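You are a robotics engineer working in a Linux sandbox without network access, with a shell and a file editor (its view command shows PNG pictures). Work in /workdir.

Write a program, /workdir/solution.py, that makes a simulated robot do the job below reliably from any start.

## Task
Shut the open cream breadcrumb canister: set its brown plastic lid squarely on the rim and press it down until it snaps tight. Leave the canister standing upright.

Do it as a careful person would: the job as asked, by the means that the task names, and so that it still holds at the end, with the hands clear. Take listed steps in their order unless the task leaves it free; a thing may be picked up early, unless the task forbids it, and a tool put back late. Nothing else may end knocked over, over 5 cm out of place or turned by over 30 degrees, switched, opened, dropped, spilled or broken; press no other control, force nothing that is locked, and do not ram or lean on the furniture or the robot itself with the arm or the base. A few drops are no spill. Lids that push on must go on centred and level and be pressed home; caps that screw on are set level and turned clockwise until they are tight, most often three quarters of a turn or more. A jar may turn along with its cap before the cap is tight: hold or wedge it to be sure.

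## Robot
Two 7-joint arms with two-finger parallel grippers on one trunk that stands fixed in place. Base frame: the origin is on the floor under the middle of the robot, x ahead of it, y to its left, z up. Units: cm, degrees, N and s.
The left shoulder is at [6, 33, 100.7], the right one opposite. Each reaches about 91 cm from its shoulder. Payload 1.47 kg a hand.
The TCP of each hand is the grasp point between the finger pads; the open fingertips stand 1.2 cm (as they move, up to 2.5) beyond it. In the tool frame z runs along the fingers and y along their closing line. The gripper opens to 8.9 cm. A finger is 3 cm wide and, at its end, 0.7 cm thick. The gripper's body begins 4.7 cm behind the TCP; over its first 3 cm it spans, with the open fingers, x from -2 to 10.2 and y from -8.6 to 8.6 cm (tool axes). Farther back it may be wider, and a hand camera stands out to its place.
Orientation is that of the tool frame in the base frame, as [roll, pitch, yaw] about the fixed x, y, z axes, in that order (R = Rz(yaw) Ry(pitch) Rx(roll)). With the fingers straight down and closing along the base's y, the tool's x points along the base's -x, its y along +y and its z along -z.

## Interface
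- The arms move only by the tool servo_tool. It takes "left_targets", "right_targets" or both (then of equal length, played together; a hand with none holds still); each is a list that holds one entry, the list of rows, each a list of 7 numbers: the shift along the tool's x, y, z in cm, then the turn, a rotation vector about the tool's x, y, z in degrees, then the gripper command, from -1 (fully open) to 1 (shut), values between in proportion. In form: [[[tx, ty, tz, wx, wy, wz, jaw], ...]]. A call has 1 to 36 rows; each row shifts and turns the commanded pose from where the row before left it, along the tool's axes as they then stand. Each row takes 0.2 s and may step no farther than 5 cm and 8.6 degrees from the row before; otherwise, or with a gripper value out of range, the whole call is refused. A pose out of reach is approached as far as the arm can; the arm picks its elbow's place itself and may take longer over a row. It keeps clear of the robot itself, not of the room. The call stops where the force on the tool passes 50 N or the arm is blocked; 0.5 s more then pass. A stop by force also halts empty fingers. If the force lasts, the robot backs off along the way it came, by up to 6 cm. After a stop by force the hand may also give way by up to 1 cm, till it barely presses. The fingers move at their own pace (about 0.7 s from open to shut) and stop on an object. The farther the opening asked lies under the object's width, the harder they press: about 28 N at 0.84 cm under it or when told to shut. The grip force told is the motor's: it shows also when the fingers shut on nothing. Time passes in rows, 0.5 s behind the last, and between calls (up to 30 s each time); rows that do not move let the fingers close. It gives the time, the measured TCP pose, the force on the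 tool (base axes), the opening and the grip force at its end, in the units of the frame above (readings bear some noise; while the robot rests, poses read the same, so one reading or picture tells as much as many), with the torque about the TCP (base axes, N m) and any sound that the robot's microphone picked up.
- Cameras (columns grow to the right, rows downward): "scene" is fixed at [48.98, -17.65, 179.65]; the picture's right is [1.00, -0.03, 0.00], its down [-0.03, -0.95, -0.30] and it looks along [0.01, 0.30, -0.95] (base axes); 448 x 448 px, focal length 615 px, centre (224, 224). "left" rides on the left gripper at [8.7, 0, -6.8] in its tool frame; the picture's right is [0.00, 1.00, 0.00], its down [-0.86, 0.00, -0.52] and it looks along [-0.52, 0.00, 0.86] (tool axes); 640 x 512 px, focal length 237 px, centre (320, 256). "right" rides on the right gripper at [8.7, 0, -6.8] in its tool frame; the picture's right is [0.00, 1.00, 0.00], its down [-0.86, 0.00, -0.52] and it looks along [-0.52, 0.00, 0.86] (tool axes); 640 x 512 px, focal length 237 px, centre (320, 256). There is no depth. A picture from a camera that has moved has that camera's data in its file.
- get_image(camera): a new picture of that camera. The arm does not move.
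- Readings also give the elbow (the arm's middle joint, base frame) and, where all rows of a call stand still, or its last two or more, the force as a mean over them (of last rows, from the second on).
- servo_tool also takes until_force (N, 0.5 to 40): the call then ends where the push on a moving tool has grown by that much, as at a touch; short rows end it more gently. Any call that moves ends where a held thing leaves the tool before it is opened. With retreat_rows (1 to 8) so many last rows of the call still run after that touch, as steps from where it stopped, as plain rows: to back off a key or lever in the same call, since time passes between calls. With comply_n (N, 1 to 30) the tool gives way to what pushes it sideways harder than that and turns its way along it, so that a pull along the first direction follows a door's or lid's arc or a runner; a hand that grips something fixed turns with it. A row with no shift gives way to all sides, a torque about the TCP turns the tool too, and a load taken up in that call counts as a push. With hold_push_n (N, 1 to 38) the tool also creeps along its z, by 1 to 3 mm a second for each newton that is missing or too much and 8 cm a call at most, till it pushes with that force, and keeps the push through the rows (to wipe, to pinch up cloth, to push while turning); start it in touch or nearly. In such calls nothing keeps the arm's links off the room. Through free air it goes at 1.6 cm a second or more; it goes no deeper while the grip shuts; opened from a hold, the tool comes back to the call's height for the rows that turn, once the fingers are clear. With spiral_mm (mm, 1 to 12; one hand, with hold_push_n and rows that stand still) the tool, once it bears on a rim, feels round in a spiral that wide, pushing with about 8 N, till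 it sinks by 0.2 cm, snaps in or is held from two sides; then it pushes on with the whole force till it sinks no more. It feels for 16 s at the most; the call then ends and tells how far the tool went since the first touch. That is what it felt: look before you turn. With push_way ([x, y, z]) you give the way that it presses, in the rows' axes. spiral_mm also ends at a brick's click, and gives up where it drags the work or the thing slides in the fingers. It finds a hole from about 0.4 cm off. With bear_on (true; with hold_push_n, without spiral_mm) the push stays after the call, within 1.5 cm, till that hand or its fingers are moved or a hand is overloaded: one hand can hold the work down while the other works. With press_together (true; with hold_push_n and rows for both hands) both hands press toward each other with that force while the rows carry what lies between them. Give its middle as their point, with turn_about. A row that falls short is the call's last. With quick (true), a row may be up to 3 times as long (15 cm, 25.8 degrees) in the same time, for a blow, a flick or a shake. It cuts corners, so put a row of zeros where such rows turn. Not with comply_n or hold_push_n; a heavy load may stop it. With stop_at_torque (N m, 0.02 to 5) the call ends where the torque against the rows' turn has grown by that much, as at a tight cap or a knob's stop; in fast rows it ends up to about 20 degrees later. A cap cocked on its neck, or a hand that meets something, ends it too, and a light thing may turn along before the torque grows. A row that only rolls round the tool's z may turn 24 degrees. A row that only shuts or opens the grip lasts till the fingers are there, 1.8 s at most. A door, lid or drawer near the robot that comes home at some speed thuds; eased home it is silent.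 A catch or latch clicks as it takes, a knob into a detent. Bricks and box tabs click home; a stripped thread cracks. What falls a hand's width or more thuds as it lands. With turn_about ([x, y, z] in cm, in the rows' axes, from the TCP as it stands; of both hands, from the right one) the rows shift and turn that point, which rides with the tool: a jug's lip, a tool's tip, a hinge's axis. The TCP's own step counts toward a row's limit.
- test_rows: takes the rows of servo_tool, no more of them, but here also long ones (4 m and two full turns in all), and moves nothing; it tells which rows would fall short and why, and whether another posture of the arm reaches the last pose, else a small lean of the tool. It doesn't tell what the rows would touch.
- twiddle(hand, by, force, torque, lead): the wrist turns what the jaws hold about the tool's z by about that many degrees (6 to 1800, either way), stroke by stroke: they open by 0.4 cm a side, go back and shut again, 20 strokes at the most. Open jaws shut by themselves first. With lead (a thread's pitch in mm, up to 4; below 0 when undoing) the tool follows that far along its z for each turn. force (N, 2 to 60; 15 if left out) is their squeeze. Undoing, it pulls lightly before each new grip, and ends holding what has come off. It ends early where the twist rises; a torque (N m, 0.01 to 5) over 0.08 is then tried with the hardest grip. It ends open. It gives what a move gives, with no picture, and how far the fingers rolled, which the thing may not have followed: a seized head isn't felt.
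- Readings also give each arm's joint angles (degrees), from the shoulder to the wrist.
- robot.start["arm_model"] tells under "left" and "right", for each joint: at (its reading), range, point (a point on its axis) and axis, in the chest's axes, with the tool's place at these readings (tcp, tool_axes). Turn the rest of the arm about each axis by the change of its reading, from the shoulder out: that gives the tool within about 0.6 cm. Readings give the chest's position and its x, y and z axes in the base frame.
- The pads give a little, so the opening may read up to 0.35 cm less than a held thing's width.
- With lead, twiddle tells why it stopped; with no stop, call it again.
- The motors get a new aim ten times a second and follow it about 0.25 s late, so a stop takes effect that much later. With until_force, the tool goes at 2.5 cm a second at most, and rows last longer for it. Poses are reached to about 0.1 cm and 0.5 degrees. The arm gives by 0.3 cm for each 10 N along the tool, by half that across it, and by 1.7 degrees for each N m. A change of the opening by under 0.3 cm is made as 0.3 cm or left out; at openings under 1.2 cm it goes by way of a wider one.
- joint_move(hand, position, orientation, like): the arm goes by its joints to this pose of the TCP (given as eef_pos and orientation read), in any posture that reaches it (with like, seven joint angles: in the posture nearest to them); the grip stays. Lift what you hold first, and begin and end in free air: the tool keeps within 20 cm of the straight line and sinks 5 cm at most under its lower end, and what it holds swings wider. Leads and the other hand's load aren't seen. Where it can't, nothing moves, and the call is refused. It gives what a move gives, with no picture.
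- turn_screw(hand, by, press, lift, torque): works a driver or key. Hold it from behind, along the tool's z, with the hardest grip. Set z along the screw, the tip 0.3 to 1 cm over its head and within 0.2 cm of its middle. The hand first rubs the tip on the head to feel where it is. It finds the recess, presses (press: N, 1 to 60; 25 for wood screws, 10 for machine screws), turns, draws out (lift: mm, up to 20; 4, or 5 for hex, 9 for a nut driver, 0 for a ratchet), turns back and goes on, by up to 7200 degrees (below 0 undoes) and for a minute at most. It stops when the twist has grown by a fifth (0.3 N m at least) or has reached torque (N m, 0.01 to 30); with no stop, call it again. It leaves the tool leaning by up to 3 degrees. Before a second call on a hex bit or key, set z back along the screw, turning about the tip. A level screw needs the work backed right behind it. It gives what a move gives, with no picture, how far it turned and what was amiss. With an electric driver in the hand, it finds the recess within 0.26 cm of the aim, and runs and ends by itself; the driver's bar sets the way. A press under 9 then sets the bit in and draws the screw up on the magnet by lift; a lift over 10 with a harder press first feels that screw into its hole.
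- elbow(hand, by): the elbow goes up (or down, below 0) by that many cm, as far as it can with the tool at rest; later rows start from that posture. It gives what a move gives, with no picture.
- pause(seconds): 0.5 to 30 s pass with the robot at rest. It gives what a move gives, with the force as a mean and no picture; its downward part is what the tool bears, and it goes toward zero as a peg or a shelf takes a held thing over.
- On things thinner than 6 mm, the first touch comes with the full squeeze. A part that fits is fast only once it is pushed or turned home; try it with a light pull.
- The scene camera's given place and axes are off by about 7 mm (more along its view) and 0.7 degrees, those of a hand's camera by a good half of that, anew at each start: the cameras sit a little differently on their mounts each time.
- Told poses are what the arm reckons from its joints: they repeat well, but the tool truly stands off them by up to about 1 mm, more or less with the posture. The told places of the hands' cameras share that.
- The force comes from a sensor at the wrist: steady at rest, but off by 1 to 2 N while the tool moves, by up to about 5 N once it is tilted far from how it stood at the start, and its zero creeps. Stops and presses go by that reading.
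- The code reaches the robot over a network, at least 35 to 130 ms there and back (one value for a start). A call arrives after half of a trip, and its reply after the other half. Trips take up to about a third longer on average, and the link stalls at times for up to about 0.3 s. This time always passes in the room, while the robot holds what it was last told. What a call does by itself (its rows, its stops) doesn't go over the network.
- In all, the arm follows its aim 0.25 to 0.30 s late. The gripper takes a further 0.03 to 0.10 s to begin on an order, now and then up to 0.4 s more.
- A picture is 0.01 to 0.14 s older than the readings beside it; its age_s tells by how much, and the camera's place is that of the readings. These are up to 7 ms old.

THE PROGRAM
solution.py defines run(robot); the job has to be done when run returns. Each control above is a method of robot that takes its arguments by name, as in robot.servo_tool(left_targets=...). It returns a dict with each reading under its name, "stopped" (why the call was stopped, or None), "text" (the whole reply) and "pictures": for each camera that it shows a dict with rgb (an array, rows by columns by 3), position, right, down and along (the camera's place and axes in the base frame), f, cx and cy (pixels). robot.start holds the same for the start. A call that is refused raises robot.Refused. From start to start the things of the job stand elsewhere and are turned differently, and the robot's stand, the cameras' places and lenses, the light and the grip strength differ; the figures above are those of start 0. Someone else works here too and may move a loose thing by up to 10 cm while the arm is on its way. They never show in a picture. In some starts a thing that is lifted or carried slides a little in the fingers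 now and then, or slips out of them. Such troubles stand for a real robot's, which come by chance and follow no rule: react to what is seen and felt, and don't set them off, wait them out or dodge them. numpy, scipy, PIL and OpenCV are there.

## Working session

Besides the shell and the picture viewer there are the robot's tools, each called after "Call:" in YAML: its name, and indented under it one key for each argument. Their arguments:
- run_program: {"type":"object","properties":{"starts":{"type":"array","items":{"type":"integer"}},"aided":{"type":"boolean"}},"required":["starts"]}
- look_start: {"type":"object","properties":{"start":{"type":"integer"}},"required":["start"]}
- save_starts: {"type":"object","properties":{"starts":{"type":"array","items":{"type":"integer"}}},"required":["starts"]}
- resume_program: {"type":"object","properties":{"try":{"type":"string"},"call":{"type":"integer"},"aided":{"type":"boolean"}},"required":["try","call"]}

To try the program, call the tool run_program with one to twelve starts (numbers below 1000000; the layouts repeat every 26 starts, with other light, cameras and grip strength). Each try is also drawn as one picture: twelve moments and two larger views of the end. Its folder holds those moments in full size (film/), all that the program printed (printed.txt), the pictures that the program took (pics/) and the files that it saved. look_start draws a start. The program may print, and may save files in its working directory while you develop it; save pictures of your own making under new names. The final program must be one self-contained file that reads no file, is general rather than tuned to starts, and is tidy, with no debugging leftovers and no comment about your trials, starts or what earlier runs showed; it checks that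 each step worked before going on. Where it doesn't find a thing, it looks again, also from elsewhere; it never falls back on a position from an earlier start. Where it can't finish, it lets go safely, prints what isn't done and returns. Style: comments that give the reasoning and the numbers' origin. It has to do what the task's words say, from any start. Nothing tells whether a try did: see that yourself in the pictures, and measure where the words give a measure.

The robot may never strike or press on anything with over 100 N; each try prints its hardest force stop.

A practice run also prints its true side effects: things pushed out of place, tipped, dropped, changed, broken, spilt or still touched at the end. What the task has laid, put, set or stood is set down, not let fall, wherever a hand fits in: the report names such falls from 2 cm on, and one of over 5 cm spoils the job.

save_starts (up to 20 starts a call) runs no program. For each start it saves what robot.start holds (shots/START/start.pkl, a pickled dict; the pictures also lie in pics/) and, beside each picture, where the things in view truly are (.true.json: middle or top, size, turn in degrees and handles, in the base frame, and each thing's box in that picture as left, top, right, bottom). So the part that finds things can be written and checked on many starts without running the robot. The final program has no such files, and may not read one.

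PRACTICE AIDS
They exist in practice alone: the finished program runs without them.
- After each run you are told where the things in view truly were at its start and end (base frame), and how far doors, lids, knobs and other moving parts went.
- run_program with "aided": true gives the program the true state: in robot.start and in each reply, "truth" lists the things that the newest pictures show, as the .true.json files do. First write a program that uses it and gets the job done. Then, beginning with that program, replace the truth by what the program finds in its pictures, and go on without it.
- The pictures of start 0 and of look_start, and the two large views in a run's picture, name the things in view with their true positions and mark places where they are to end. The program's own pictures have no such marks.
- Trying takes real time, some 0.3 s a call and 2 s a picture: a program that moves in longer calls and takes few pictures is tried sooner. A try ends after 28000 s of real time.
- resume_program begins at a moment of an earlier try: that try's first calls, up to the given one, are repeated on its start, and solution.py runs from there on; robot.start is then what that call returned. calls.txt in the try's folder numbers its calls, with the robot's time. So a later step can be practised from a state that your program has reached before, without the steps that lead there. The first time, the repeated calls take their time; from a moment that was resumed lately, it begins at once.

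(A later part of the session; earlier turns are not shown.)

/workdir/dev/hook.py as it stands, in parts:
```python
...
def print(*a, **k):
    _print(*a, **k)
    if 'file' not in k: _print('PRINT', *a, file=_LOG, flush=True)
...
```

View /workdir/runs/028_start62/film.png

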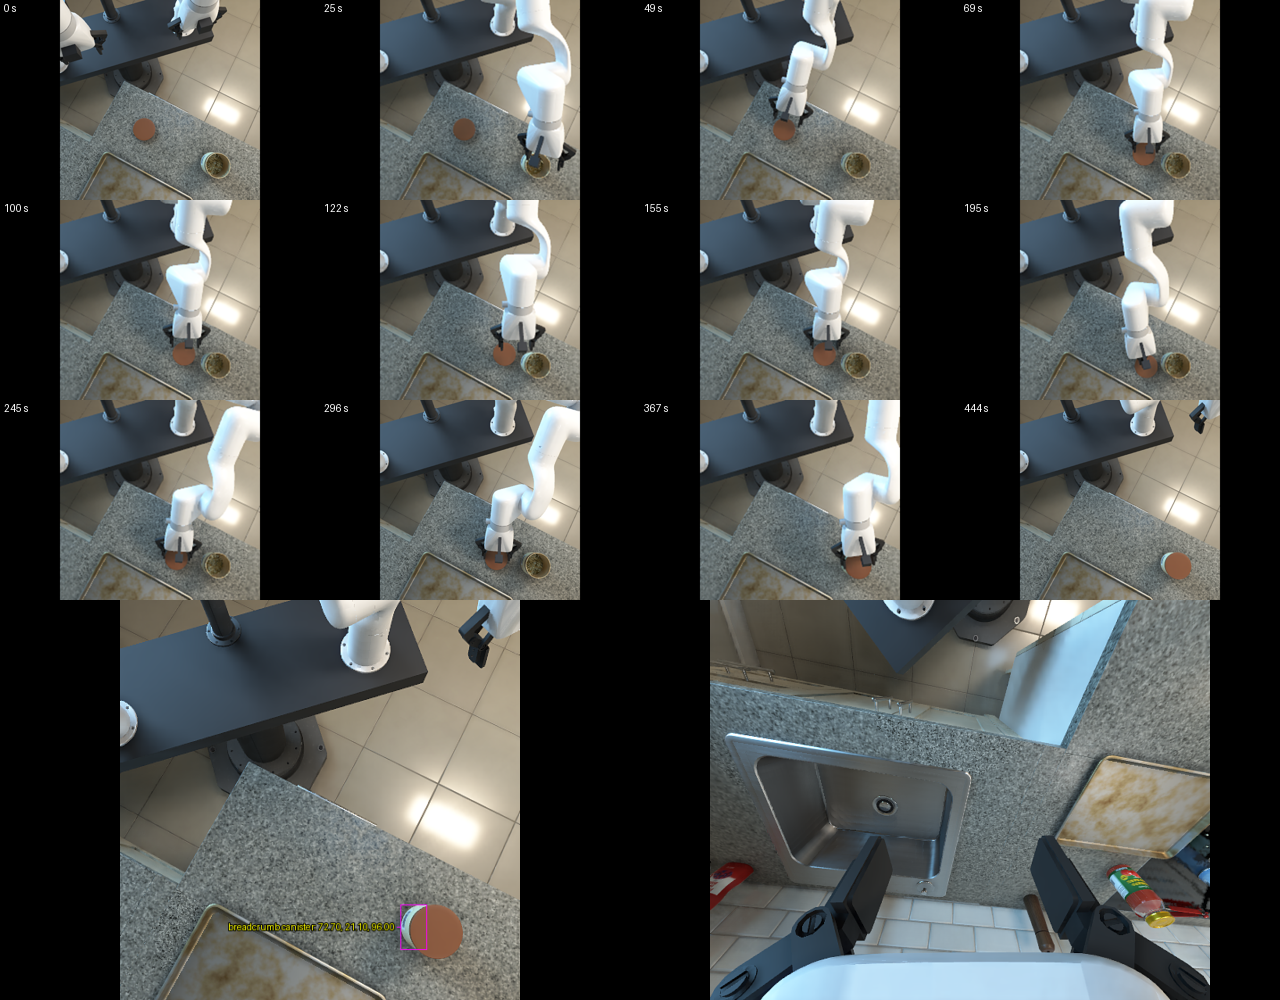

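```bash
cd /workdir; sed -n '1,400p' runs/028_start62/log.txt | sed 's/  */ /g' | grep -n -v "rim seen" | awk -F: '{print}' | grep -E "pick|carry|see_held|PRINT" | cut -c1-250 | head -90
```

```text
29:27 pick servo l n10 [ 49.5 2.5 107.91] [-179.7 -45.4 -34.9] F [-0.2 -0.1 -0.4] w 8.88 q [40, -17, -5, 137, -6, 15, 5] t 41.0 
30:29 pick IMG left true lid [52.3 0. 90.9 0. ] rim [ 72.7 21.1 102. 0. ]
32:30 pick servo l n5 {'until_f': 8.0} [49.35 2.66 94.3 ] [179.8 -44.8 -34.7] F [-0.2 0.2 0. ] w 8.88 q [26, -2, 7, 147, -7, -10, 6] t 48.8 
33:32 pick/see_lid IMG left true lid [52.3 0. 90.9 0. ] rim [ 72.7 21.1 102. 0. ]
34:33 pick/feel_counter servo l n36 {'until_f': 2} [49.35 2.65 91.85] [179.9 -44.9 -34.8] F [0.1 0.1 0.3] w 8.88 q [27, 2, 9, 148, 3, -15, -3] t 55.7 stopped in row 25 (left hand): the force on the tool changed 
35:34 pick servo l n2 [49.35 2.04 92.03] [-179.9 -45.2 -35.4] F [ 0.2 -0.1 -0.5] w 8.88 q [28, 2, 9, 147, 6, -15, -5] t 56.9 
36:35 pick servo l n9 {'until_f': 8.0} [51.45 0.73 91.94] [-179.9 -45.2 -34.9] F [-0.3 -0.2 0. ] w 8.88 q [32, 6, 6, 142, 12, -14, -9] t 59.4 
37:37 pick/see_lid IMG left true lid [52.4 0. 90.9 0. ] rim [ 72.7 21.1 102. 0. ]
38:38 pick servo l n1 [51.42 0.73 92.02] [-180. -45.2 -34.7] F [ 0. -0.1 1.4] w 8.73 q [32, 6, 6, 142, 11, -14, -9] t 62.0 
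39:40 pick/see_held/see_lid IMG left true lid [52.5 0. 91. 0. ] rim [ 72.7 21.1 102. 0. ]
40: == see_held lid [52.43 0.08 90.77] rim [ 72.66 21.11 101.96] tilt 0.0 held [-0.04 -0.04 1.73] 
41: == pick lid [52.43 0.08 90.77] rim [ 72.66 21.11 101.96] tilt 0.0 held [-0.04 -0.04 1.73] None [ 0.18 0.07 -0.19 -0.14 0.46 0.21]
45:42 place_lid/carry servo l n15 [63.8 13.31 93.98] [-179.8 -44.8 -18.9] F [ 0.3 -0.2 -0.5] w 7.58 q [23, 12, -2, 130, 13, -7, -11] t 69.0 stopped in row 15 (left hand): the held thing left the tool; 
46:PRINT Starting over, as the lid has slipped out of the fingers.
62:58 pick servo l n5 [ 62.18 13.48 107.96] [179.8 -45. -18.8] F [-0.2 0.1 -0.7] w 8.88 q [37, -4, -17, 124, -4, 15, 4] t 91.8 
63:60 pick IMG left true lid [66.1 12.1 90.9 0. ] rim [ 72.7 21.1 102. 0. ]
65:61 pick servo l n5 {'until_f': 8.0} [62.22 13.52 94.56] [179.9 -44.9 -19.2] F [ 0. 0.1 -0.1] w 8.88 q [21, 9, 1, 133, 19, -7, -16] t 99.5 
66:63 pick/see_lid IMG left true lid [66.1 12.1 90.9 0. ] rim [ 72.7 21.1 102. 0. ]
67:64 pick/feel_counter servo l n31 {'until_f': 2} [62.29 13.48 91.84] [179.9 -45. -19.3] F [ 0.3 -0.4 0.8] w 8.88 q [14, 12, 8, 134, 18, -11, -17] t 106.8 stopped in row 26 (left hand): the force on the tool changed 
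68:65 pick servo l n1 [62.63 13.25 92.03] [179.9 -44.9 -18.8] F [-0.1 0.4 -0.4] w 8.88 q [18, 13, 5, 132, 19, -11, -17] t 107.8 
69:66 pick servo l n1 [62.69 13.39 91.95] [179.9 -45. -18.8] F [ 0.3 -0.1 -0.3] w 8.88 q [17, 13, 6, 132, 19, -11, -17] t 108.6 
70:67 pick servo l n9 {'until_f': 8.0} [65.05 12.47 92.06] [-179.4 -45. -19.7] F [ 0.2 0.3 -0.3] w 8.88 q [21, 17, 2, 127, 19, -9, -18] t 111.1 
71:69 pick/see_lid IMG left true lid [66.1 12.1 90.9 0. ] rim [ 72.7 21.1 102. 0. ]
72:70 pick servo l n1 [65.03 12.48 92.09] [-179.4 -45. -19.7] F [0.2 0.2 0. ] w 8.7 q [21, 16, 2, 127, 19, -9, -18] t 113.7 
73:72 pick/see_held/see_lid IMG left true lid [66.2 12.2 91. 0. ] rim [ 72.7 21.1 102. 0. ]
74: == see_held lid [66.12 12.21 90.72] rim [ 72.63 21.1 101.96] tilt 0.0 held [-0.18 -0.09 1.76] 
75: == pick lid [66.12 12.21 90.72] rim [ 72.63 21.1 101.96] tilt 0.0 held [-0.18 -0.09 1.76] None [ 0.18 0.08 -0.2 -0.14 0.45 0.22]
79:74 place_lid/carry servo l n9 [ 66.72 14.77 105.5 ] [-179.4 -45. -17.5] F [-0.2 -0.1 -0.2] w 7.58 q [38, 5, -21, 118, 6, 12, -5] t 118.4 stopped in row 7 (left hand): the held thing left the tool; 
80:PRINT Starting over, as the lid has slipped out of the fingers.
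96:90 pick servo l n5 [ 62.4 13.59 107.95] [-180. -45. -18.6] F [ 0.2 0.3 -0.8] w 8.88 q [38, -4, -19, 124, -5, 15, 4] t 138.6 
97:92 pick IMG left true lid [66.2 12.3 90.9 0. ] rim [ 72.7 21.1 102. 0. ]
99:93 pick servo l n5 {'until_f': 8.0} [62.38 13.68 94.49] [-180. -45. -19.1] F [ 0.2 0. -0.3] w 8.88 q [22, 9, 1, 132, 22, -7, -20] t 146.6 
100:95 pick/see_lid IMG left true lid [66.2 12.3 90.9 0. ] rim [ 72.7 21.1 102. 0. ]
101:96 pick/feel_counter servo l n30 {'until_f': 2} [62.4 13.68 91.87] [-180. -45. -19.2] F [ 0.4 -0.3 0.2] w 8.88 q [14, 13, 10, 133, 22, -12, -20] t 154.0 stopped in row 26 (left hand): the force on the tool changed 
102:97 pick servo l n1 [62.8 13.51 91.96] [-180. -45. -19.1] F [ 0.3 0.1 -0.6] w 8.88 q [15, 13, 8, 132, 22, -11, -20] t 154.9 
103:98 pick servo l n9 {'until_f': 8.0} [65.14 12.67 92.05] [179.9 -45.1 -18.6] F [ 0. -0.1 -0.1] w 8.88 q [21, 17, 2, 127, 23, -9, -20] t 157.4 
104:100 pick/see_lid IMG left true lid [66.2 12.3 90.9 0. ] rim [ 72.7 21.1 102. 0. ]
105:101 pick servo l n1 [65.13 12.69 92.08] [179.9 -45.1 -18.6] F [0.1 0.2 0.4] w 8.66 q [20, 17, 2, 127, 23, -9, -20] t 160.1 
106:103 pick/see_held/see_lid IMG left true lid [66.3 12.3 90.9 0. ] rim [ 72.7 21.1 102. 0. ]
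107: == see_held lid [66.23 12.37 90.79] rim [ 72.6 21.11 102. ] tilt 0.0 held [-0.11 -0.05 1.72] 
108: == pick lid [66.23 12.37 90.79] rim [ 72.6 21.11 102. ] tilt 0.0 held [-0.11 -0.05 1.72] None [ 0.19 0.09 -0.23 -0.14 0.44 0.22]
112:105 place_lid/carry servo l n9 [ 66.26 14.18 105.52] [180. -45. -17.2] F [-0.2 -0.6 -0.1] w 7.58 q [42, 4, -24, 119, 6, 12, -4] t 165.1 stopped in row 6 (left hand): the held thing left the tool; 
113:PRINT Starting over, as the lid has slipped out of the fingers.
151:143 pick servo l n5 [ 63. 10.28 107.97] [-179.8 -44.7 -21.5] F [ 0.3 -0.1 -0.3] w 8.88 q [121, 4, -100, 120, 9, 16, -6] t 224.9 
152:145 pick IMG left true lid [66.8 8.7 90.9 0. ] rim [ 72.7 21.1 102. 0. ]
154:146 pick servo l n5 {'until_f': 8.0} [63. 10.22 94.58] [-179.8 -45.2 -22.1] F [ 0. -0.3 0. ] w 8.88 q [160, -16, -144, 121, -72, 2, 60] t 232.8 
155:148 pick/see_lid IMG left true lid [66.8 8.7 90.9 0. ] rim [ 72.7 21.1 102. 0. ]
156:149 pick/feel_counter servo l n29 {'until_f': 2} [63.01 10.28 91.92] [-179.9 -45.1 -21.9] F [0.1 0.2 0.6] w 8.88 q [148, -25, -130, 118, -94, 9, 76] t 239.9 stopped in row 25 (left hand): the force on the tool changed 
157:150 pick servo l n1 [63.38 10.08 92.01] [179.5 -44.6 -21.4] F [-0.3 -0.3 -0.7] w 8.88 q [148, -26, -129, 118, -90, 10, 72] t 240.9 
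158:151 pick servo l n9 {'until_f': 8.0} [65.69 9.14 92.2 ] [-179.7 -45.1 -22.1] F [ 0.1 -0.2 -0.4] w 8.88 q [150, -31, -129, 113, -90, 13, 69] t 243.3 
159:152 pick servo l n1 {'until_f': 8.0} [65.78 9.1 91.98] [-179.7 -45.1 -21.5] F [-0.1 -0.3 -0.5] w 8.88 q [151, -31, -130, 113, -90, 13, 70] t 244.2 
160:153 pick servo l n1 {'until_f': 8.0} [65.65 9.12 92.08] [179.6 -45.1 -21.6] F [ 0.2 -0.2 0. ] w 8.88 q [150, -31, -129, 113, -90, 12, 69] t 245.1 
161:155 pick/see_lid IMG left true lid [66.8 8.8 90.9 0. ] rim [ 72.7 21.1 102. 0. ]
162:156 pick servo l n1 [65.68 9.15 92.12] [179.7 -45.1 -21.7] F [ 0. -0.5 0.8] w 8.77 q [150, -31, -129, 113, -90, 12, 69] t 247.8 
163:158 pick/see_held/see_lid IMG left true lid [66.8 8.8 91. 0. ] rim [ 72.7 21.1 102. 0. ]
164: == see_held lid [66.77 8.75 90.82] rim [ 72.64 21.14 101.99] tilt 0.0 held [-0.1 -0.04 1.74] 
165: == pick lid [66.77 8.75 90.82] rim [ 72.64 21.14 101.99] tilt 0.0 held [-0.1 -0.04 1.74] None [ 0.18 0.08 -0.2 -0.14 0.45 0.22]
169:160 place_lid/carry servo l n9 [ 65.75 9.19 105.56] [179.6 -45.1 -21.6] F [ 0.2 0.4 -0.3] w 7.58 q [130, -24, -103, 112, -54, 23, 38] t 252.7 stopped in row 5 (left hand): the held thing left the tool; 
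170:PRINT Starting over, as the lid has slipped out of the fingers.
186:176 pick servo l n5 [ 62.92 10.3 108.11] [-179.8 -45.1 -22.2] F [-0.1 0.1 -0.1] w 8.88 q [113, -23, -86, 116, -51, 26, 35] t 273.4 
187:178 pick IMG left true lid [66.7 8.7 90.9 0. ] rim [ 72.7 21.1 102. 0. ]
189:179 pick servo l n5 {'until_f': 8.0} [62.86 10.24 94.56] [-179.9 -45.1 -22.1] F [ 0.3 0.1 -0.2] w 8.88 q [143, -23, -124, 120, -83, 9, 66] t 281.2 
190:181 pick/see_lid IMG left true lid [66.7 8.7 90.9 0. ] rim [ 72.7 21.1 102. 0. ]
191:182 pick/feel_counter servo l n30 {'until_f': 2} [62.85 10.25 91.94] [179.4 -45.1 -21. ] F [-0.1 0.5 0.3] w 8.88 q [147, -25, -128, 119, -94, 9, 76] t 288.4 stopped in row 25 (left hand): the force on the tool changed 
192:183 pick servo l n2 [63.27 10.03 92.05] [-179.9 -45.1 -22. ] F [ 0.3 0.2 -0.3] w 8.88 q [147, -26, -128, 118, -93, 10, 74] t 289.5 
193:184 pick servo l n9 {'until_f': 8.0} [65.62 9.19 92.12] [180. -44.5 -21.9] F [-0.1 0.1 -0.5] w 8.88 q [149, -31, -128, 113, -88, 13, 67] t 292.0 
194:186 pick/see_lid IMG left true lid [66.7 8.7 90.9 0. ] rim [ 72.7 21.1 102. 0. ]
195:187 pick servo l n1 [65.69 9.15 92.17] [-179.9 -44.5 -22. ] F [-0.2 0.1 0.1] w 8.73 q [149, -31, -128, 113, -88, 14, 67] t 294.5 
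196:189 pick/see_held/see_lid IMG left true lid [66.8 8.8 91. 0. ] rim [ 72.7 21.1 102. 0. ]
197: == see_held lid [66.74 8.76 90.84] rim [ 72.59 21.06 102.08] tilt 0.0 held [-0.13 -0.03 1.74] 
198: == pick lid [66.74 8.76 90.84] rim [ 72.59 21.06 102.08] tilt 0.0 held [-0.13 -0.03 1.74] None [ 0.19 0.09 -0.22 -0.14 0.45 0.22]
202:191 place_lid/carry servo l n9 [ 71.34 21.38 105.23] [179.7 -45. -9.6] F [-0.3 0.3 -0.8] w 7.58 q [127, -27, -110, 107, -56, 25, 39] t 300.3 stopped in row 9 (left hand): the held thing left the tool; 
203:PRINT Starting over, as the lid has slipped out of the fingers.
212:202 pick servo l n3 [ 69.25 21.16 108.11] [-175.5 -45.7 -14.2] F [ 0.1 -0.3 -0.9] w 8.88 q [118, -20, -102, 110, -50, 24, 33] t 313.8 
213:204 pick IMG left true lid [ 73.1 20.6 102.8 7. ] rim [ 72.7 21.1 102. 0. ]
215:205 pick servo l n1 {'until_f': 8.0} [ 69.16 21.28 106.76] [-175.4 -45.8 -13.8] F [ 0.4 -0.2 -0.1] w 8.88 q [120, -19, -105, 112, -52, 23, 36] t 317.4 
216:207 pick/see_lid IMG left true lid [ 73.1 20.6 102.8 7. ] rim [ 72.7 21.1 102. 0. ]
217:208 pick servo l n6 {'until_f': 8.0} [ 69.67 20.98 104.22] [-175.4 -45.8 -13.8] F [-0.3 0.1 -0.6] w 8.88 q [126, -21, -112, 112, -58, 21, 41] t 320.8 
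218:209 pick servo l n1 {'until_f': 8.0} [ 69.73 21.21 104.24] [-175.4 -45.8 -14.3] F [ 0.2 0.2 -0.4] w 8.88 q [126, -21, -112, 112, -57, 20, 40] t 321.8 
219:210 pick servo l n1 {'until_f': 8.0} [ 69.66 20.97 104.2 ] [-175.3 -45.8 -13.9] F [ 0.1 0. -0.1] w 8.88 q [126, -21, -112, 112, -58, 21, 41] t 322.6 
220:211 pick servo l n1 {'until_f': 8.0} [ 69.59 21.12 104.23] [-175.4 -45.8 -13.8] F [ 0.4 -0.2 0. ] w 8.88 q [126, -21, -112, 112, -57, 20, 41] t 323.5 
221:212 pick servo l n9 {'until_f': 8.0} [ 72.11 20.65 103.9 ] [-176.1 -45.7 -13.2] F [ 0.3 0.1 -0.5] w 8.88 q [133, -26, -116, 106, -61, 24, 41] t 326.0 
222:214 pick/see_lid IMG left true lid [ 73.1 20.7 102.8 7. ] rim [ 72.7 21.1 102. 0. ]
223:215 pick servo l n1 [ 72.12 20.7 103.97] [-176.2 -45.7 -13.7] F [-0.4 -0.2 0. ] w 8.73 q [132, -27, -116, 106, -60, 24, 40] t 328.6 
224:217 pick/see_held/see_lid IMG left true lid [ 73.1 20.6 102.8 6. ] rim [ 72.7 21.1 102. 0. ]
225: == see_held lid [ 73.18 20.59 102.65] rim [ 72.59 21.06 102.08] tilt 6.4 held [-0.22 -0.01 1.68] 
226: == pick lid [ 73.18 20.59 102.65] rim [ 72.59 21.06 102.08] tilt 0.0 held [-0.22 -0.01 1.68] None [ 0.19 0.09 -0.22 -0.14 0.45 0.22]
227:218 place_lid/carry servo l n4 [ 71.41 21.2 105.21] [-179.3 -51.1 -10.4] F [ 0.3 0.1 -0.8] w 8.73 q [130, -22, -117, 110, -64, 15, 48] t 331.5 
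228: == carry lid [ 72.57 21.02 103.98] rim [ 72.59 21.06 102.08] tilt 0.0 held [-0.22 -0.01 1.68] None 
230:221 place_lid/try_seat/see_held/see_lid IMG left true lid [ 72.7 21.1 103.5 1. ] rim [ 72.7 21.1 102. 0. ]
```

```bash
cd /workdir; ls runs/028_start62; ls runs/028_start62/pics | wc -l; head -50 runs/028_start62/calls.txt | cut -c1-200; grep -l "slipped" runs/0*/printed.txt | while read f; do echo $f $(grep -c slipped $f); done
```

```text
calls.txt
film
film.png
log.txt
pics
printed.txt
solution.py
166
1 5.5 s servo_tool
2 9.0 s joint_move
3 10.3 s servo_tool
4 11.4 s pause
5 11.5 s get_image
6 13.6 s servo_tool
7 14.8 s pause
8 14.9 s get_image
9 18.9 s servo_tool
10 20.0 s pause
11 20.1 s get_image
12 21.8 s servo_tool
13 22.9 s pause
14 23.0 s get_image
15 25.4 s servo_tool
16 26.5 s pause
17 26.6 s get_image
18 30.0 s servo_tool
19 31.1 s pause
20 31.2 s get_image
21 33.6 s servo_tool
22 34.8 s pause
23 34.9 s get_image
24 36.8 s servo_tool
25 38.0 s pause
26 38.0 s get_image
27 41.0 s servo_tool
28 42.1 s pause
29 42.2 s get_image
30 48.8 s servo_tool
31 49.9 s pause
32 50.0 s get_image
33 55.7 s servo_tool
34 56.9 s servo_tool
35 59.4 s servo_tool
36 60.5 s pause
37 60.6 s get_image
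38 62.0 s servo_tool
39 63.1 s pause
40 63.2 s get_image
41 63.7 s get_image
42 69.0 s servo_tool
43 70.1 s servo_tool
44 73.0 s servo_tool
45 76.4 s servo_tool
46 77.3 s servo_tool
47 78.5 s pause
48 78.5 s get_image
49 80.7 s servo_tool
50 81.8 s pause
runs/027_start26/printed.txt 1
runs/027_start27/printed.txt 2
runs/027_start29/printed.txt 1
runs/027_start31/printed.txt 1
runs/027_start33/printed.txt 1
runs/028_start62/printed.txt 5
```

```bash
cd /workdir; cat > solution.py <<'EOF'
def run(robot):
    r = robot.pause(seconds=1.0)
    print(robot.start.get('text', '')[:600])
EOF
```

```text
(no output)
```

Call:
resume_program:
  try: "028_start62"
  call: 42
  aided: true

```text
start 62: the program ran to its end; ended at 71 s after 1 calls; force stops 0; side effects: none; picture: runs/029_start62/film.png
truly, at the start (base frame, cm): breadcrumb canister middle [72.7, 21.1, 96.0], turned -165.0 degrees; breadcrumb canister lid middle [52.3, 0.0, 90.4], turned -135.0 degrees
truly, at the end (base frame, cm): breadcrumb canister middle [72.7, 21.1, 96.0], turned -165.0 degrees; breadcrumb canister lid middle [66.1, 12.1, 90.4], turned -104.0 degrees; top right drawer unit drawer middle [60.7, -4.1, 78.1], slid to 0.0 (shut 0.0, open 47.5); baking tray middle [78.8, -12.4, 90.9], turned -135.0 degrees; second right drawer unit drawer middle [60.7, -4.1, 63.7], slid to 0.0 (shut 0.0, open 47.5)
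truly, parts that move: top right drawer unit drawer slides from 0 (shut) to 475 (open) mm: 0 at the start, 0 to 0 on the way, 0 at the end; second right drawer unit drawer slides from 0 (shut) to 475 (open) mm: 0 at the start, 0 to 0 on the way, 0 at the end; third right drawer unit drawer slides from 0 (shut) to 475 (open) mm: 0 at the start, 0 to 0 on the way, 0 at the end
time: 69.0
left_eef_pos: [63.82, 13.32, 93.99]
left_orientation: [-179.8, -44.8, -18.9]
left_wrist_force: [0.3, -0.2, -0.5]
left_wrist_torque: [-0.02, -0.01, 0.01]
left_width: 7.58
left_grasp_force: 0.2
left_joint angles: [22.6, 11.7, -1.6, 129.9, 12.6, -6.6, -10.8]
left_elbow: [16.3, 28.91, 128.3]
right_eef_pos: [34.99, -40.06, 123.69]
right_orientation: [-180.0, 0.2, 145.1]
right_wrist_force: [0.0, -0.1, 0.0]
right_wrist_torque: [0.02, 0.0, 0.0]
right_width: 8.88
right_grasp_force: 0.0
right_joint angles: [24.2, -28.1, -22.3, 94.6, -11.1, 111.1, -144.8]
right_elbow: [-1.8, -38.7, 128.81]
lef
```

Call:
resume_program:
  try: "028_start62"
  call: 74
  aided: true

```text
start 62: the program ran to its end; ended at 120 s after 1 calls; force stops 0; side effects: crumb can/cap is still touched; picture: runs/030_start62/film.png
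truly, at the start (base frame, cm): breadcrumb canister middle [72.7, 21.1, 96.0], turned -165.0 degrees; breadcrumb canister lid middle [52.3, 0.0, 90.4], turned -135.0 degrees
truly, at the end (base frame, cm): breadcrumb canister middle [72.7, 21.1, 96.0], turned -165.0 degrees; breadcrumb canister lid middle [71.6, 21.3, 103.6], turned -110.0 degrees; baking tray middle [78.8, -12.4, 90.9], turned -135.0 degrees; top right drawer unit drawer middle [60.7, -4.1, 78.1], slid to 0.0 (shut 0.0, open 47.5)
truly, parts that move: top right drawer unit drawer slides from 0 (shut) to 475 (open) mm: 0 at the start, 0 to 0 on the way, 0 at the end; second right drawer unit drawer slides from 0 (shut) to 475 (open) mm: 0 at the start, 0 to 0 on the way, 0 at the end
time: 118.8
left_eef_pos: [71.47, 21.3, 105.18]
left_orientation: [-180.0, -45.0, -10.1]
left_wrist_force: [0.0, 0.3, -0.3]
left_wrist_torque: [-0.06, -0.01, -0.03]
left_width: 8.84
left_grasp_force: 20.3
left_joint angles: [33.2, 11.3, -23.5, 110.9, 13.0, 13.9, -9.4]
left_elbow: [15.9, 29.01, 128.5]
right_eef_pos: [34.99, -40.05, 123.69]
right_orientation: [-180.0, 0.2, 145.1]
right_wrist_force: [-0.1, 0.2, 0.3]
right_wrist_torque: [-0.02, -0.01, 0.0]
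right_width: 8.88
right_grasp_force: 0.0
right_joint angles: [24.2, -28.1, -22.3, 94.6, -11.1, 111.1, -144.8]
right_elbow: [-1.8, -38.7, 128.81
```

Call:
resume_program:
  try: "028_start62"
  call: 105
  aided: true

```text
start 62: the program ran to its end; ended at 168 s after 1 calls; force stops 0; side effects: none; picture: runs/031_start62/film.png
truly, at the start (base frame, cm): breadcrumb canister middle [72.7, 21.1, 96.0], turned -165.0 degrees; breadcrumb canister lid middle [52.3, 0.0, 90.4], turned -135.0 degrees
truly, at the end (base frame, cm): breadcrumb canister middle [75.8, 17.8, 96.0], turned -172.0 degrees; breadcrumb canister lid middle [69.9, 25.9, 90.4], turned -120.0 degrees; baking tray middle [78.8, -12.4, 90.9], turned -135.0 degrees; top right drawer unit drawer middle [60.7, -4.1, 78.1], slid to 0.0 (shut 0.0, open 47.5)
truly, parts that move: top right drawer unit drawer slides from 0 (shut) to 475 (open) mm: 0 at the start, 0 to 0 on the way, 0 at the end; second right drawer unit drawer slides from 0 (shut) to 475 (open) mm: 0 at the start, 0 to 0 on the way, 0 at the end
time: 165.8
left_eef_pos: [75.39, 28.21, 105.12]
left_orientation: [179.5, -44.8, -3.1]
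left_wrist_force: [-0.2, -0.1, -0.8]
left_wrist_torque: [-0.02, -0.11, 0.02]
left_width: 7.58
left_grasp_force: 0.2
left_joint angles: [31.5, 18.4, -29.4, 102.6, 22.6, 17.3, -15.1]
left_elbow: [18.9, 28.11, 127.1]
right_eef_pos: [34.98, -40.06, 123.69]
right_orientation: [-180.0, 0.2, 145.1]
right_wrist_force: [0.0, 0.1, 0.0]
right_wrist_torque: [-0.02, 0.0, 0.0]
right_width: 8.88
right_grasp_force: 0.0
right_joint angles: [24.2, -28.1, -22.2, 94.6, -11.1, 111.1, -144.8]
right_elbow: [-1.9, -38.7, 128.81]
l
```

Call:
resume_program:
  try: "028_start62"
  call: 160
  aided: true

```text
start 62: the program ran to its end; ended at 251 s after 1 calls; force stops 0; side effects: crumb can was pushed out of place; picture: runs/032_start62/film.png
truly, at the start (base frame, cm): breadcrumb canister middle [72.7, 21.1, 96.0], turned -165.0 degrees; breadcrumb canister lid middle [52.3, 0.0, 90.4], turned -135.0 degrees
truly, at the end (base frame, cm): breadcrumb canister middle [75.0, 13.2, 96.0], turned -176.0 degrees; breadcrumb canister lid middle [69.9, 25.9, 90.4], turned -120.0 degrees
truly, parts that move: top right drawer unit drawer slides from 0 (shut) to 475 (open) mm: 0 at the start, 0 to 0 on the way, 0 at the end
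time: 249.8
left_eef_pos: [78.79, 36.47, 110.74]
left_orientation: [178.9, -45.0, 4.4]
left_wrist_force: [-0.1, -0.4, -0.2]
left_wrist_torque: [0.03, -0.04, 0.04]
left_width: 7.58
left_grasp_force: 0.2
left_joint angles: [34.9, 27.7, -47.2, 86.3, 36.2, 31.6, -20.4]
left_elbow: [21.9, 26.61, 125.0]
right_eef_pos: [34.98, -40.06, 123.69]
right_orientation: [-180.0, 0.2, 145.1]
right_wrist_force: [0.0, 0.3, 0.0]
right_wrist_torque: [-0.06, -0.01, 0.01]
right_width: 8.88
right_grasp_force: 0.0
right_joint angles: [24.2, -28.1, -22.3, 94.6, -11.1, 111.1, -144.8]
right_elbow: [-1.9, -38.7, 128.81]
l
```

Call:
resume_program:
  try: "028_start62"
  call: 191
  aided: true

```text
start 62: the program ran to its end; ended at 300 s after 1 calls; force stops 0; side effects: crumb can was pushed out of place; picture: runs/033_start62/film.png
truly, at the start (base frame, cm): breadcrumb canister middle [72.7, 21.1, 96.0], turned -165.0 degrees; breadcrumb canister lid middle [52.3, 0.0, 90.4], turned -135.0 degrees
truly, at the end (base frame, cm): breadcrumb canister middle [75.0, 13.2, 96.0], turned -176.0 degrees; breadcrumb canister lid middle [69.9, 25.9, 90.4], turned -120.0 degrees
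time: 298.3
left_eef_pos: [78.58, 49.87, 109.62]
left_orientation: [179.4, -44.9, 16.1]
left_wrist_force: [-0.4, 0.5, -0.8]
left_wrist_torque: [-0.03, -0.15, -0.04]
left_width: 7.58
left_grasp_force: 0.2
left_joint angles: [24.7, 33.3, -50.0, 82.1, 40.4, 33.0, -20.0]
left_elbow: [24.9, 28.71, 123.3]
right_eef_pos: [34.99, -40.04, 123.69]
right_orientation: [-180.0, 0.2, 145.1]
right_wrist_force: [-0.2, 0.0, 0.2]
right_wrist_torque: [0.0, -0.04, 0.0]
right_width: 8.88
right_grasp_force: 0.0
right_joint angles: [24.2, -28.1, -22.3, 94.6, -11.1, 111.1, -144.8]
right_elbow: [-1.8, -38.7, 128.81]
l
```

```bash
cd /workdir; grep -H "held thing left" runs/*/log.txt | sed 's/  */ /g; s/runs\///; s/\/log.txt//; s/F \[[^]]*\]//; s/q \[[^]]*\]//; s/(left hand)//; s/(right hand)//; s/: the held thing left the tool;//' | cut -c1-170; echo; for d in runs/0*; do [ -f $d/log.txt ] && echo -n "$(basename $d):$(grep -c '== pick' $d/log.txt) "; done
```

```text
013_start0:42 place_lid/try_seat servo l n8 [ 66.27 15.19 105.92] [-179.9 -44.8 -16.5]  w 7.6  t 67.6 stopped in row 8  
013_start0:PRINT Starting over, as a move was stopped (stopped in row 8  the commanded pose is now the measured one).
013_start1:38 place_lid/check_rim servo l n15 [ 51.64 -13.49 104.41] [179.9 -45. -45.8]  w 7.6  t 61.2 stopped in row 13  
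013_start1:PRINT Starting over, as a move was stopped (stopped in row 13  the commanded pose is now the measured one).
013_start12:38 place_lid/check_rim servo r n15 [ 51.32 -14.33 105.98] [179.9 -45.2 22.5]  w 7.62  t 58.7 stopped in row 15 : the held thing left the tool thud
013_start12:PRINT Starting over, as a move was stopped (stopped in row 15  the commanded pose is now the measured one).
013_start12:59 place_lid/check_rim servo r n15 [ 51.72 -14.93 105.01] [179.9 -45. 21.7]  w 7.62  t 91.7 stopped in row 14 : the held thing left the tool thud
013_start12:PRINT Starting over, as a move was stopped (stopped in row 14  the commanded pose is now the measured one).
013_start12:80 place_lid/check_rim servo r n15 [ 51.46 -15.06 104.88] [-180. -44.9 21.4]  w 7.62  t 125.6 stopped in row 14 : the held thing left the tool thud
013_start12:PRINT Starting over, as a move was stopped (stopped in row 14  the commanded pose is now the measured one).
013_start12:101 place_lid/check_rim servo r n7 [ 54.81 -12.31 106.53] [-179.8 -45.3 22.7]  w 7.62  t 160.0 stopped in row 4  thud
013_start12:PRINT Starting over, as a move was stopped (stopped in row 4  the commanded pose is now the measured one).
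013_start12:124 place_lid/check_rim servo r n10 [ 58.42 -6.78 106.45] [-179.6 -45.1 26.2]  w 7.62  t 196.0 stopped in row 10 : the held thing left the tool thud
013_start12:PRINT Starting over, as a move was stopped (stopped in row 10  the commanded pose is now the measured one).
013_start3:43 place_lid/try_seat servo r n8 [ 52.4 2.19 105.79] [179.8 -44.7 37.2]  w 7.61  t 61.5 stopped in row 8  
013_start3:PRINT Starting over, as a move was stopped (stopped in row 8  the commanded pose is now the measured one).
013_start3:76 canister_hangs_on servo r n8 [ 52.92 1.76 104.4 ] [179.5 -44.7 37. ]  w 7.61  t 101.3 stopped in row 6  
013_start3:PRINT Starting over, as a move was stopped (stopped in row 6  the commanded pose is now the measured one).
013_start3:111 place_lid/check_rim servo r n8 [ 47.9 -3.5 106.61] [179.7 -45. 35.5]  w 7.61  t 145.2 stopped in row 6  
013_start3:PRINT Starting over, as a move was stopped (stopped in row 6  the commanded pose is now the measured one).
013_start7:42 place_lid/try_seat servo r n8 [ 63.69 -9.62 106.03] [179.8 -45. 22.4]  w 7.6  t 63.8 stopped in row 7  
013_start7:PRINT Starting over, as a move was stopped (stopped in row 7  the commanded pose is now the measured one).
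014_start12:28 servo r n3 [ 51.75 -14.86 103.16] [179.9 -45. 21.8]  w 7.62  t 121.3 stopped in row 3  
015_start12:37 servo r n4 [ 51.7 -14.95 95.11] [179.9 -45. 21.7]  w 7.62  t 122.1 stopped in row 4  
016_start5:10 servo l n12 [54.99 -9.88 95.56] [-179.4 -45.2 -42.1]  w 7.59  t 83.9 stopped in row 12  
016_start5:OBS 7 [54.99 -9.88 95.56] 7.59 0.0 stopped in row 12  the commanded pose is now the measured one
018_start5:51 servo l n11 [ 54.99 -9.99 106.07] [179.8 -44.9 -41.2]  w 7.59  t 161.4 stopped in row 11  thud
019_start0:43 servo l n12 [55.08 -9.99 97.94] [-179.6 -45.4 -41.5]  w 7.6  t 74.3 stopped in row 5  
019_start0:69 servo l n12 [ 55.2 -10.12 94.44] [-180. -44.9 -41.3]  w 7.6  t 123.2 stopped in row 12  
019_start0:103 servo l n12 [ 55. -10.69 96.3 ] [179.7 -44.7 -41.5]  w 7.6  t 190.9 stopped in row 10  
019_start0:125 servo l n12 [ 54.79 -11.17 102.49] [179.9 -44.8 -41.8]  w 7.6  t 226.3 stopped in row 3  thud
019_start0:147 servo l n12 [ 55.24 -11.11 102.46] [179.9 -44.9 -41.7]  w 7.6  t 260.5 stopped in row 3  thud
019_start0:179 servo l n12 [ 55.11 -11.27 94.07] [-180. -45. -42.1]  w 7.4  t 322.0 stopped in row 12  
019_start0:200 servo l n14 [ 55.13 -11.9 105.24] [-180. -45. -42.6]  w 7.6  t 356.8 stopped in row 14  thud
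019_start1:51 servo l n12 [ 51.63 -13.54 105.24] [179.6 -44.6 -45.2]  w 7.6  t 94.8 stopped in row 12  thud
019_start1:75 servo l n11 [ 51.31 -14.01 100.67] [-179.8 -45.1 -45.6]  w 7.6  t 133.0 stopped in row 7  
019_start1:99 servo l n12 [ 51.44 -14.11 97.01] [179.7 -44.8 -45.8]  w 7.6  t 175.1 stopped in row 9  
019_start1:121 servo l n14 [ 51.57 -14.22 105.07] [179.8 -45.2 -45.9]  w 7.6  t 209.9 stopped in row 14  thud
019_start1:149 servo l n12 [ 51.48 -14.11 105.05] [179.7 -44.4 -45.9]  w 7.6  t 256.1 stopped in row 12  thud
019_start1:181 servo l n11 [ 51.01 -14.5 96.45] [-179.6 -45.2 -46.9]  w 7.6  t 310.4 stopped in row 9  
019_start11:39 servo l n12 [ 45.94 32.04 101.24] [-179.9 -45. -1.6]  w 7.59  t 61.8 stopped in row 8  
019_start11:65 servo l n11 [ 46.16 31.91 104.83] [-179.9 -44.9 -1.5]  w 7.59  t 103.4 stopped in row 1  
019_start11:118 servo l n12 [ 46.2 31.71 102.24] [180. -45.1 -1.4]  w 7.59  t 194.3 stopped in row 4  
019_start11:147 servo l n11 [ 46.38 32.01 100.2 ] [-179.9 -44.8 -1.5]  w 7.37  t 240.9 stopped in row 7  
019_start12:44 servo r n11 [ 51.38 -14.31 94.19] [-179.8 -45.7 22. ]  w 7.62  t 74.6 stopped in row 11 : the held thing left the tool 
019_start12:66 servo r n14 [ 51.46 -14.1 95.94] [179.8 -45.1 23. ]  w 7.62  t 108.0 stopped in row 5  
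019_start12:88 servo r n14 [ 51.49 -13.83 98.26] [179.8 -44.8 22.9]  w 7.62  t 141.3 stopped in row 7  
019_start12:111 servo r n12 [ 51.6 -13.58 105.18] [180. -44.9 23.1]  w 7.62  t 181.8 stopped in row 12 : the held thing left the tool thud
019_start12:143 servo r n12 [ 51.76 -13.34 99.54] [-179.9 -45. 23.5]  w 7.62  t 246.3 stopped in row 7  thud
019_start12:167 servo r n12 [ 51.87 -13.26 96.85] [179.7 -45.1 23.3]  w 7.62  t 288.5 stopped in row 10 : the held thing left the tool 
019_start12:193 servo r n11 [ 51.97 -13.36 101.18] [-179.8 -45.2 22.8]  w 7.62  t 331.8 stopped in row 5  thud
019_start2:41 servo l n12 [ 44.42 -6.23 105.08] [-179.8 -45. -45.1]  w 7.63  t 65.5 stopped in row 12  
019_start3:46 servo r n12 [44.43 -7.56 97.8 ] [179.8 -45.4 33.8]  w 7.61  t 80.4 stopped in row 9  
019_start3:84 servo r n12 [ 45.47 -5.2 103.09] [180. -44.7 35. ]  w 7.39  t 147.2 stopped in row 3  
019_start3:108 servo r n14 [53.17 -6.57 97.34] [179.7 -45.3 74.9]  w 7.61  t 181.9 stopped in row 6  
019_start3:139 servo r n12 [ 54.09 -6.79 105.08] [-179.2 -45. 78.1]  w 7.61  t 249.5 stopped in row 12 : the held thing left the tool 
019_start6:40 servo l n12 [ 47.99 -9.73 101.74] [-180. -45. -45.]  w 7.6  t 62.8 stopped in row 4  thud
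019_start6:77 servo l n11 [48.36 -9.73 96.54] [-180. -45. -45.4]  w 7.4  t 132.0 stopped in row 3  
019_start6:98 servo l n14 [ 49.6 -11.77 105.06] [-180. -45. -45.5]  w 7.6  t 165.3 stopped in row 14  thud
019_start6:119 servo l n14 [ 49.39 -11.87 105.14] [180. -45. -45.7]  w 7.6  t 197.3 stopped in row 14  
019_start6:148 servo l n11 [43.5 -9.34 99.3 ] [-179.8 -45.1 -48.6]  w 7.6  t 245.9 stopped in row 6  thud
019_start6:182 servo l n12 [ 43.66 -9.34 100.12] [179.8 -44.9 -48.4]  w 7.6  t 318.2 stopped in row 6  
019_start7:49 servo r n11 [ 51.38 -14.48 105.09] [-179.9 -45.1 22.6]  w 7.6  t 83.2 stopped in row 11 : the held thing left the tool 
019_start7:86 servo r n11 [ 51.66 -17.39 103.08] [-179.9 -44.9 18.9]  w 7.6  t 161.0 stopped in row 10 : the held thing left the tool 
019_start7:110 servo r n14 [ 56.8 -15.07 95.16] [-179.7 -45.1 18.8]  w 7.6  t 196.2 stopped in row 4  
019_start7:132 servo r n14 [ 57.6 -14.07 94.45] [-179.6 -44.8 19.8]  w 7.6  t 231.8 stopped in row 3  
019_start7:154 servo r n14 [ 58.33 -14.1 94.86] [180. -45. 19.8]  w 7.6  t 267.0 stopped in row 4  
019_start7:181 servo r n11 [ 59.13 -14.15 104.32] [179.7 -45.2 35. ]  w 7.6  t 320.1 stopped in row 11 : the held thing left the tool 
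024_start10:147 turn_over servo l n8 [51. -3.45 96.59] [-153.1 44.1 177.5]  w 7.6  t 261.0 stopped in row 8  
027_start26:42 place_lid/carry servo l n12 [59.98 1.23 94.09] [-179.8 -45.3 -30.6]  w 7.6  t 70.0 stopped in row 12  
027_start27:44 place_lid/carry servo l n9 [ 79.78 4.78 105.4 ] [-179.9 -45. -21.1]  w 7.6  t 79.7 stopped in row 8  
027_start27:77 free_lid/turn_over servo l n7 [73.1 0.58 98.28] [179.7 -59.9 -25.7]  w 7.56  t 128.7 stopped in row 5  
027_start29:43 place_lid/carry servo r n8 [ 49.45 -1.49 105.39] [179.8 -44.9 36. ]  w 7.58  t 67.7 stopped in row 7  thud
027_start31:42 place_lid/carry servo l n14 [62.31 1.3 94.12] [179.7 -45.1 -28.9]  w 7.6  t 71.4 stopped in row 13  
027_start33:43 place_lid/carry servo r n9 [ 60.52 -10.76 105.38] [179.8 -45.1 22.2]  w 7.6  t 74.5 stopped in row 8  
028_start62:42 place_lid/carry servo l n15 [63.8 13.31 93.98] [-179.8 -44.8 -18.9]  w 7.58  t 69.0 stopped in row 15  
028_start62:74 place_lid/carry servo l n9 [ 66.72 14.77 105.5 ] [-179.4 -45. -17.5]  w 7.58  t 118.4 stopped in row 7  
028_start62:105 place_lid/carry servo l n9 [ 66.26 14.18 105.52] [180. -45. -17.2]  w 7.58  t 165.1 stopped in row 6  
028_start62:160 place_lid/carry servo l n9 [ 65.75 9.19 105.56] [179.6 -45.1 -21.6]  w 7.58  t 252.7 stopped in row 5  
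028_start62:191 place_lid/carry servo l n9 [ 71.34 21.38 105.23] [179.7 -45. -9.6]  w 7.58  t 300.3 stopped in row 9  

012_start6:1 013_start0:1 013_start1:2 013_start10:1 013_start11:1 013_start12:6 013_start2:1 013_start3:3 013_start4:1 013_start5:1 013_start7:1 013_start8:1 013_start9:1 014_start12:0 015_start12:0 016_start5:0 017_start12:0 018_start5:0 019_start0:7 019_start1:7 019_start10:1 019_start11:7 019_start12:7 019_start2:1 019_start3:4 019_start4:1 019_start6:7 019_start7:6 019_start8:1 019_start9:1 020_start8:1 020_start9:1 021_start8:1 022_start10:1 022_start4:5 022_start8:5 022_start9:5 023_start10:5 023_start4:4 023_start8:4 023_start9:5 024_start10:7 024_start4:7 024_start8:7 024_start9:7 025_start10:6 025_start4:3 025_start8:6 025_start9:6 026_start10:1 026_start4:2 026_start8:1 026_start9:2 027_start26:2 027_start27:4 027_start28:1 027_start29:2 027_start30:1 027_start31:2 027_start32:1 027_start33:2 027_start34:1 027_start35:1 027_start37:1 027_start38:1 028_start56:1 028_start61:1 028_start62:7 028_start64:1 
```

```bash
cd /workdir; for f in x1 x2 x3 x4 x5; do echo "=== $f"; cat dev/$f.py | cut -c1-170 | head -50; done; for d in runs/014* runs/015* runs/016* runs/017* runs/018*; do echo "## $d"; head -c 900 $d/printed.txt; done
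```

```text
=== x1

def _setup(robot, side):
    S = Senses(robot.start); A = Arm(robot, side, S); A.leaning = True
    A.jaw = 1 - 2 * 7.6 / OPENING
    return A
def _obs(A, tag):
    v = A.look(); lid = find_lid(v)
    d = None if lid is None else lid - A.place
    yaw = bearing(A.axes[:, 2])
    _l('OBS', tag, 't', A.senses.reading['time'], 'z', A.place[2], 'w', A.read('width'), 'g', A.read('grasp_force'), 'rel', None if d is None else np.array([d @ heading(y
def _run(robot):
    A = _setup(robot, 'right')
    _obs(A, 'start')
    A.head_for(A.place + 1.0 * UP, A.axes, 0.5)
    for k in range(4):
        _obs(A, 'hold'); A.call(robot.pause, seconds=3)
    for k in range(8):
        A.head_for(A.place + 2.0 * UP, A.axes, 1.0); _obs(A, 'lift')
        if A.read('width') < 8: break
=== x2
def _run(robot):
    A = _setup(robot, 'right')
    A.head_for(A.place + 3.0 * UP, A.axes, 1.0); _obs(A, 'up')
    a = heading(bearing(A.axes[:, 2]))
    for k in range(14):
        A.head_for(A.place + (3 if k % 4 < 2 else -3) * a, A.axes, 1.0); _obs(A, 'side')
        if A.read('width') < 8: break
=== x3
def _run(robot):
    side = 'right' if robot.start['right_width'] < 8.85 else 'left'
    A = _setup(robot, side)
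    if WID: A.set_opening(A.read('width') - WID)
    _obs(A, 'start')
    a = heading(bearing(A.axes[:, 2])); p0 = A.place; R0 = A.axes
    for k in range(N):
        A.head_for(p0 + PATH[k % len(PATH)][0] * a + PATH[k % len(PATH)][1] * UP, R0, 1.0)
        _l('OBS', k, A.place, A.read('width'), A.read('grasp_force'), A.senses.reading['stopped'])
        if A.senses.reading['stopped']: break
    _obs(A, 'end')
=== x4
def _run(robot):
    A = _setup(robot, SIDE); A.jaw = -1; A.mount = np.array(MOUNT)
    lid = find_lid(A.look()); yaw = A.outward(lid); R = tool_axes(yaw, 45); a = heading(yaw)
    g = lid - 1.5 * a - 0.7 * UP
    A.go(g - 4.5 * a + 3 * UP, R); A.go(g - 4.5 * a, R, step=.5, within=.1)
    A.head_for(g, R, .2, until_force=8)
    _obs(A, 'in'); A.set_opening(7.6); _obs(A, 'grip')
    A.head_for(A.place + 3 * UP, R, 1.0); _obs(A, 'up')
    home = np.array(HOME); A.go(at_height(home, A.place[2]), step=1.5); _obs(A, 'over')
    R = A.axes
    for k in range(N):
        A.head_for(at_height(home, (95, 106)[k % 2]), R, 1.0); _obs(A, k)
        if A.read('width') < 8: break
=== x5
def _run(robot):
    J = Job(robot); J.survey(); k = 0; picks = 0
    while k < N and picks < 7:
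        try:
            J.ready_arm(); J.locate_lid(); picks += 1; J.pick(); A = J.arm
            p0, R0, w0, j = A.place, A.axes, A.read('width'), 0
            _l('EV pick', 'w', w0, 'g', A.read('grasp_force'), 'true', _T['lid'])
            while k < N:
                a = A.place
                st = A.head_for(p0 + (13, 2)[j % 2] * UP, R0, STEP); k += 1; j += 1
                w = A.read('width')
                if st or w < 8.2:
                    A.look(); _l('EV drop', 'move', j, 'k', k, 'h', round(A.place[2] - p0[2], 1), 'true', _T['lid']); break
                if abs(w - w0) > 0.03:
                    A.look(); _l('EV slide', 'move', j, 'k', k, 'w', w, 'dz', round(_T['lid'][2] - 90.9 - (A.place[2] - p0[2]), 2), 'true', _T['lid']); w0 = w
            else:
                A.look(); _l('EV end', 'move', j, 'dz', round(_T['lid'][2] - 90.9 - (A.place[2] - p0[2]), 2), 'true', _T['lid']); return
            J.held = None; J.let_go()
        except Setback as e:
            _l('EV setback', e, _T['lid']); picks += 1; J.clear_hand()
## runs/014_start12
## runs/015_start12
## runs/016_start5
## runs/017_start12
Traceback (most recent call last):
  File "solution.py", line 863, in run
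    try: _run(_Spy(robot))
         ~~~~^^^^^^^^^^^^^
  File "solution.py", line 886, in _run
    lid = find_lid(A.look()); yaw = A.outward(lid); R = tool_axes(yaw, 45); a = heading(yaw)
                                    ~~~~~~~~~^^^^^
  File "solution.py", line 355, in outward
    return bearing(place - self.shoulder)
                   ~~~~~~^~~~~~~~~~~~~~~
TypeError: unsupported operand type(s) for -: 'NoneType' and 'float'
## runs/018_start5
```

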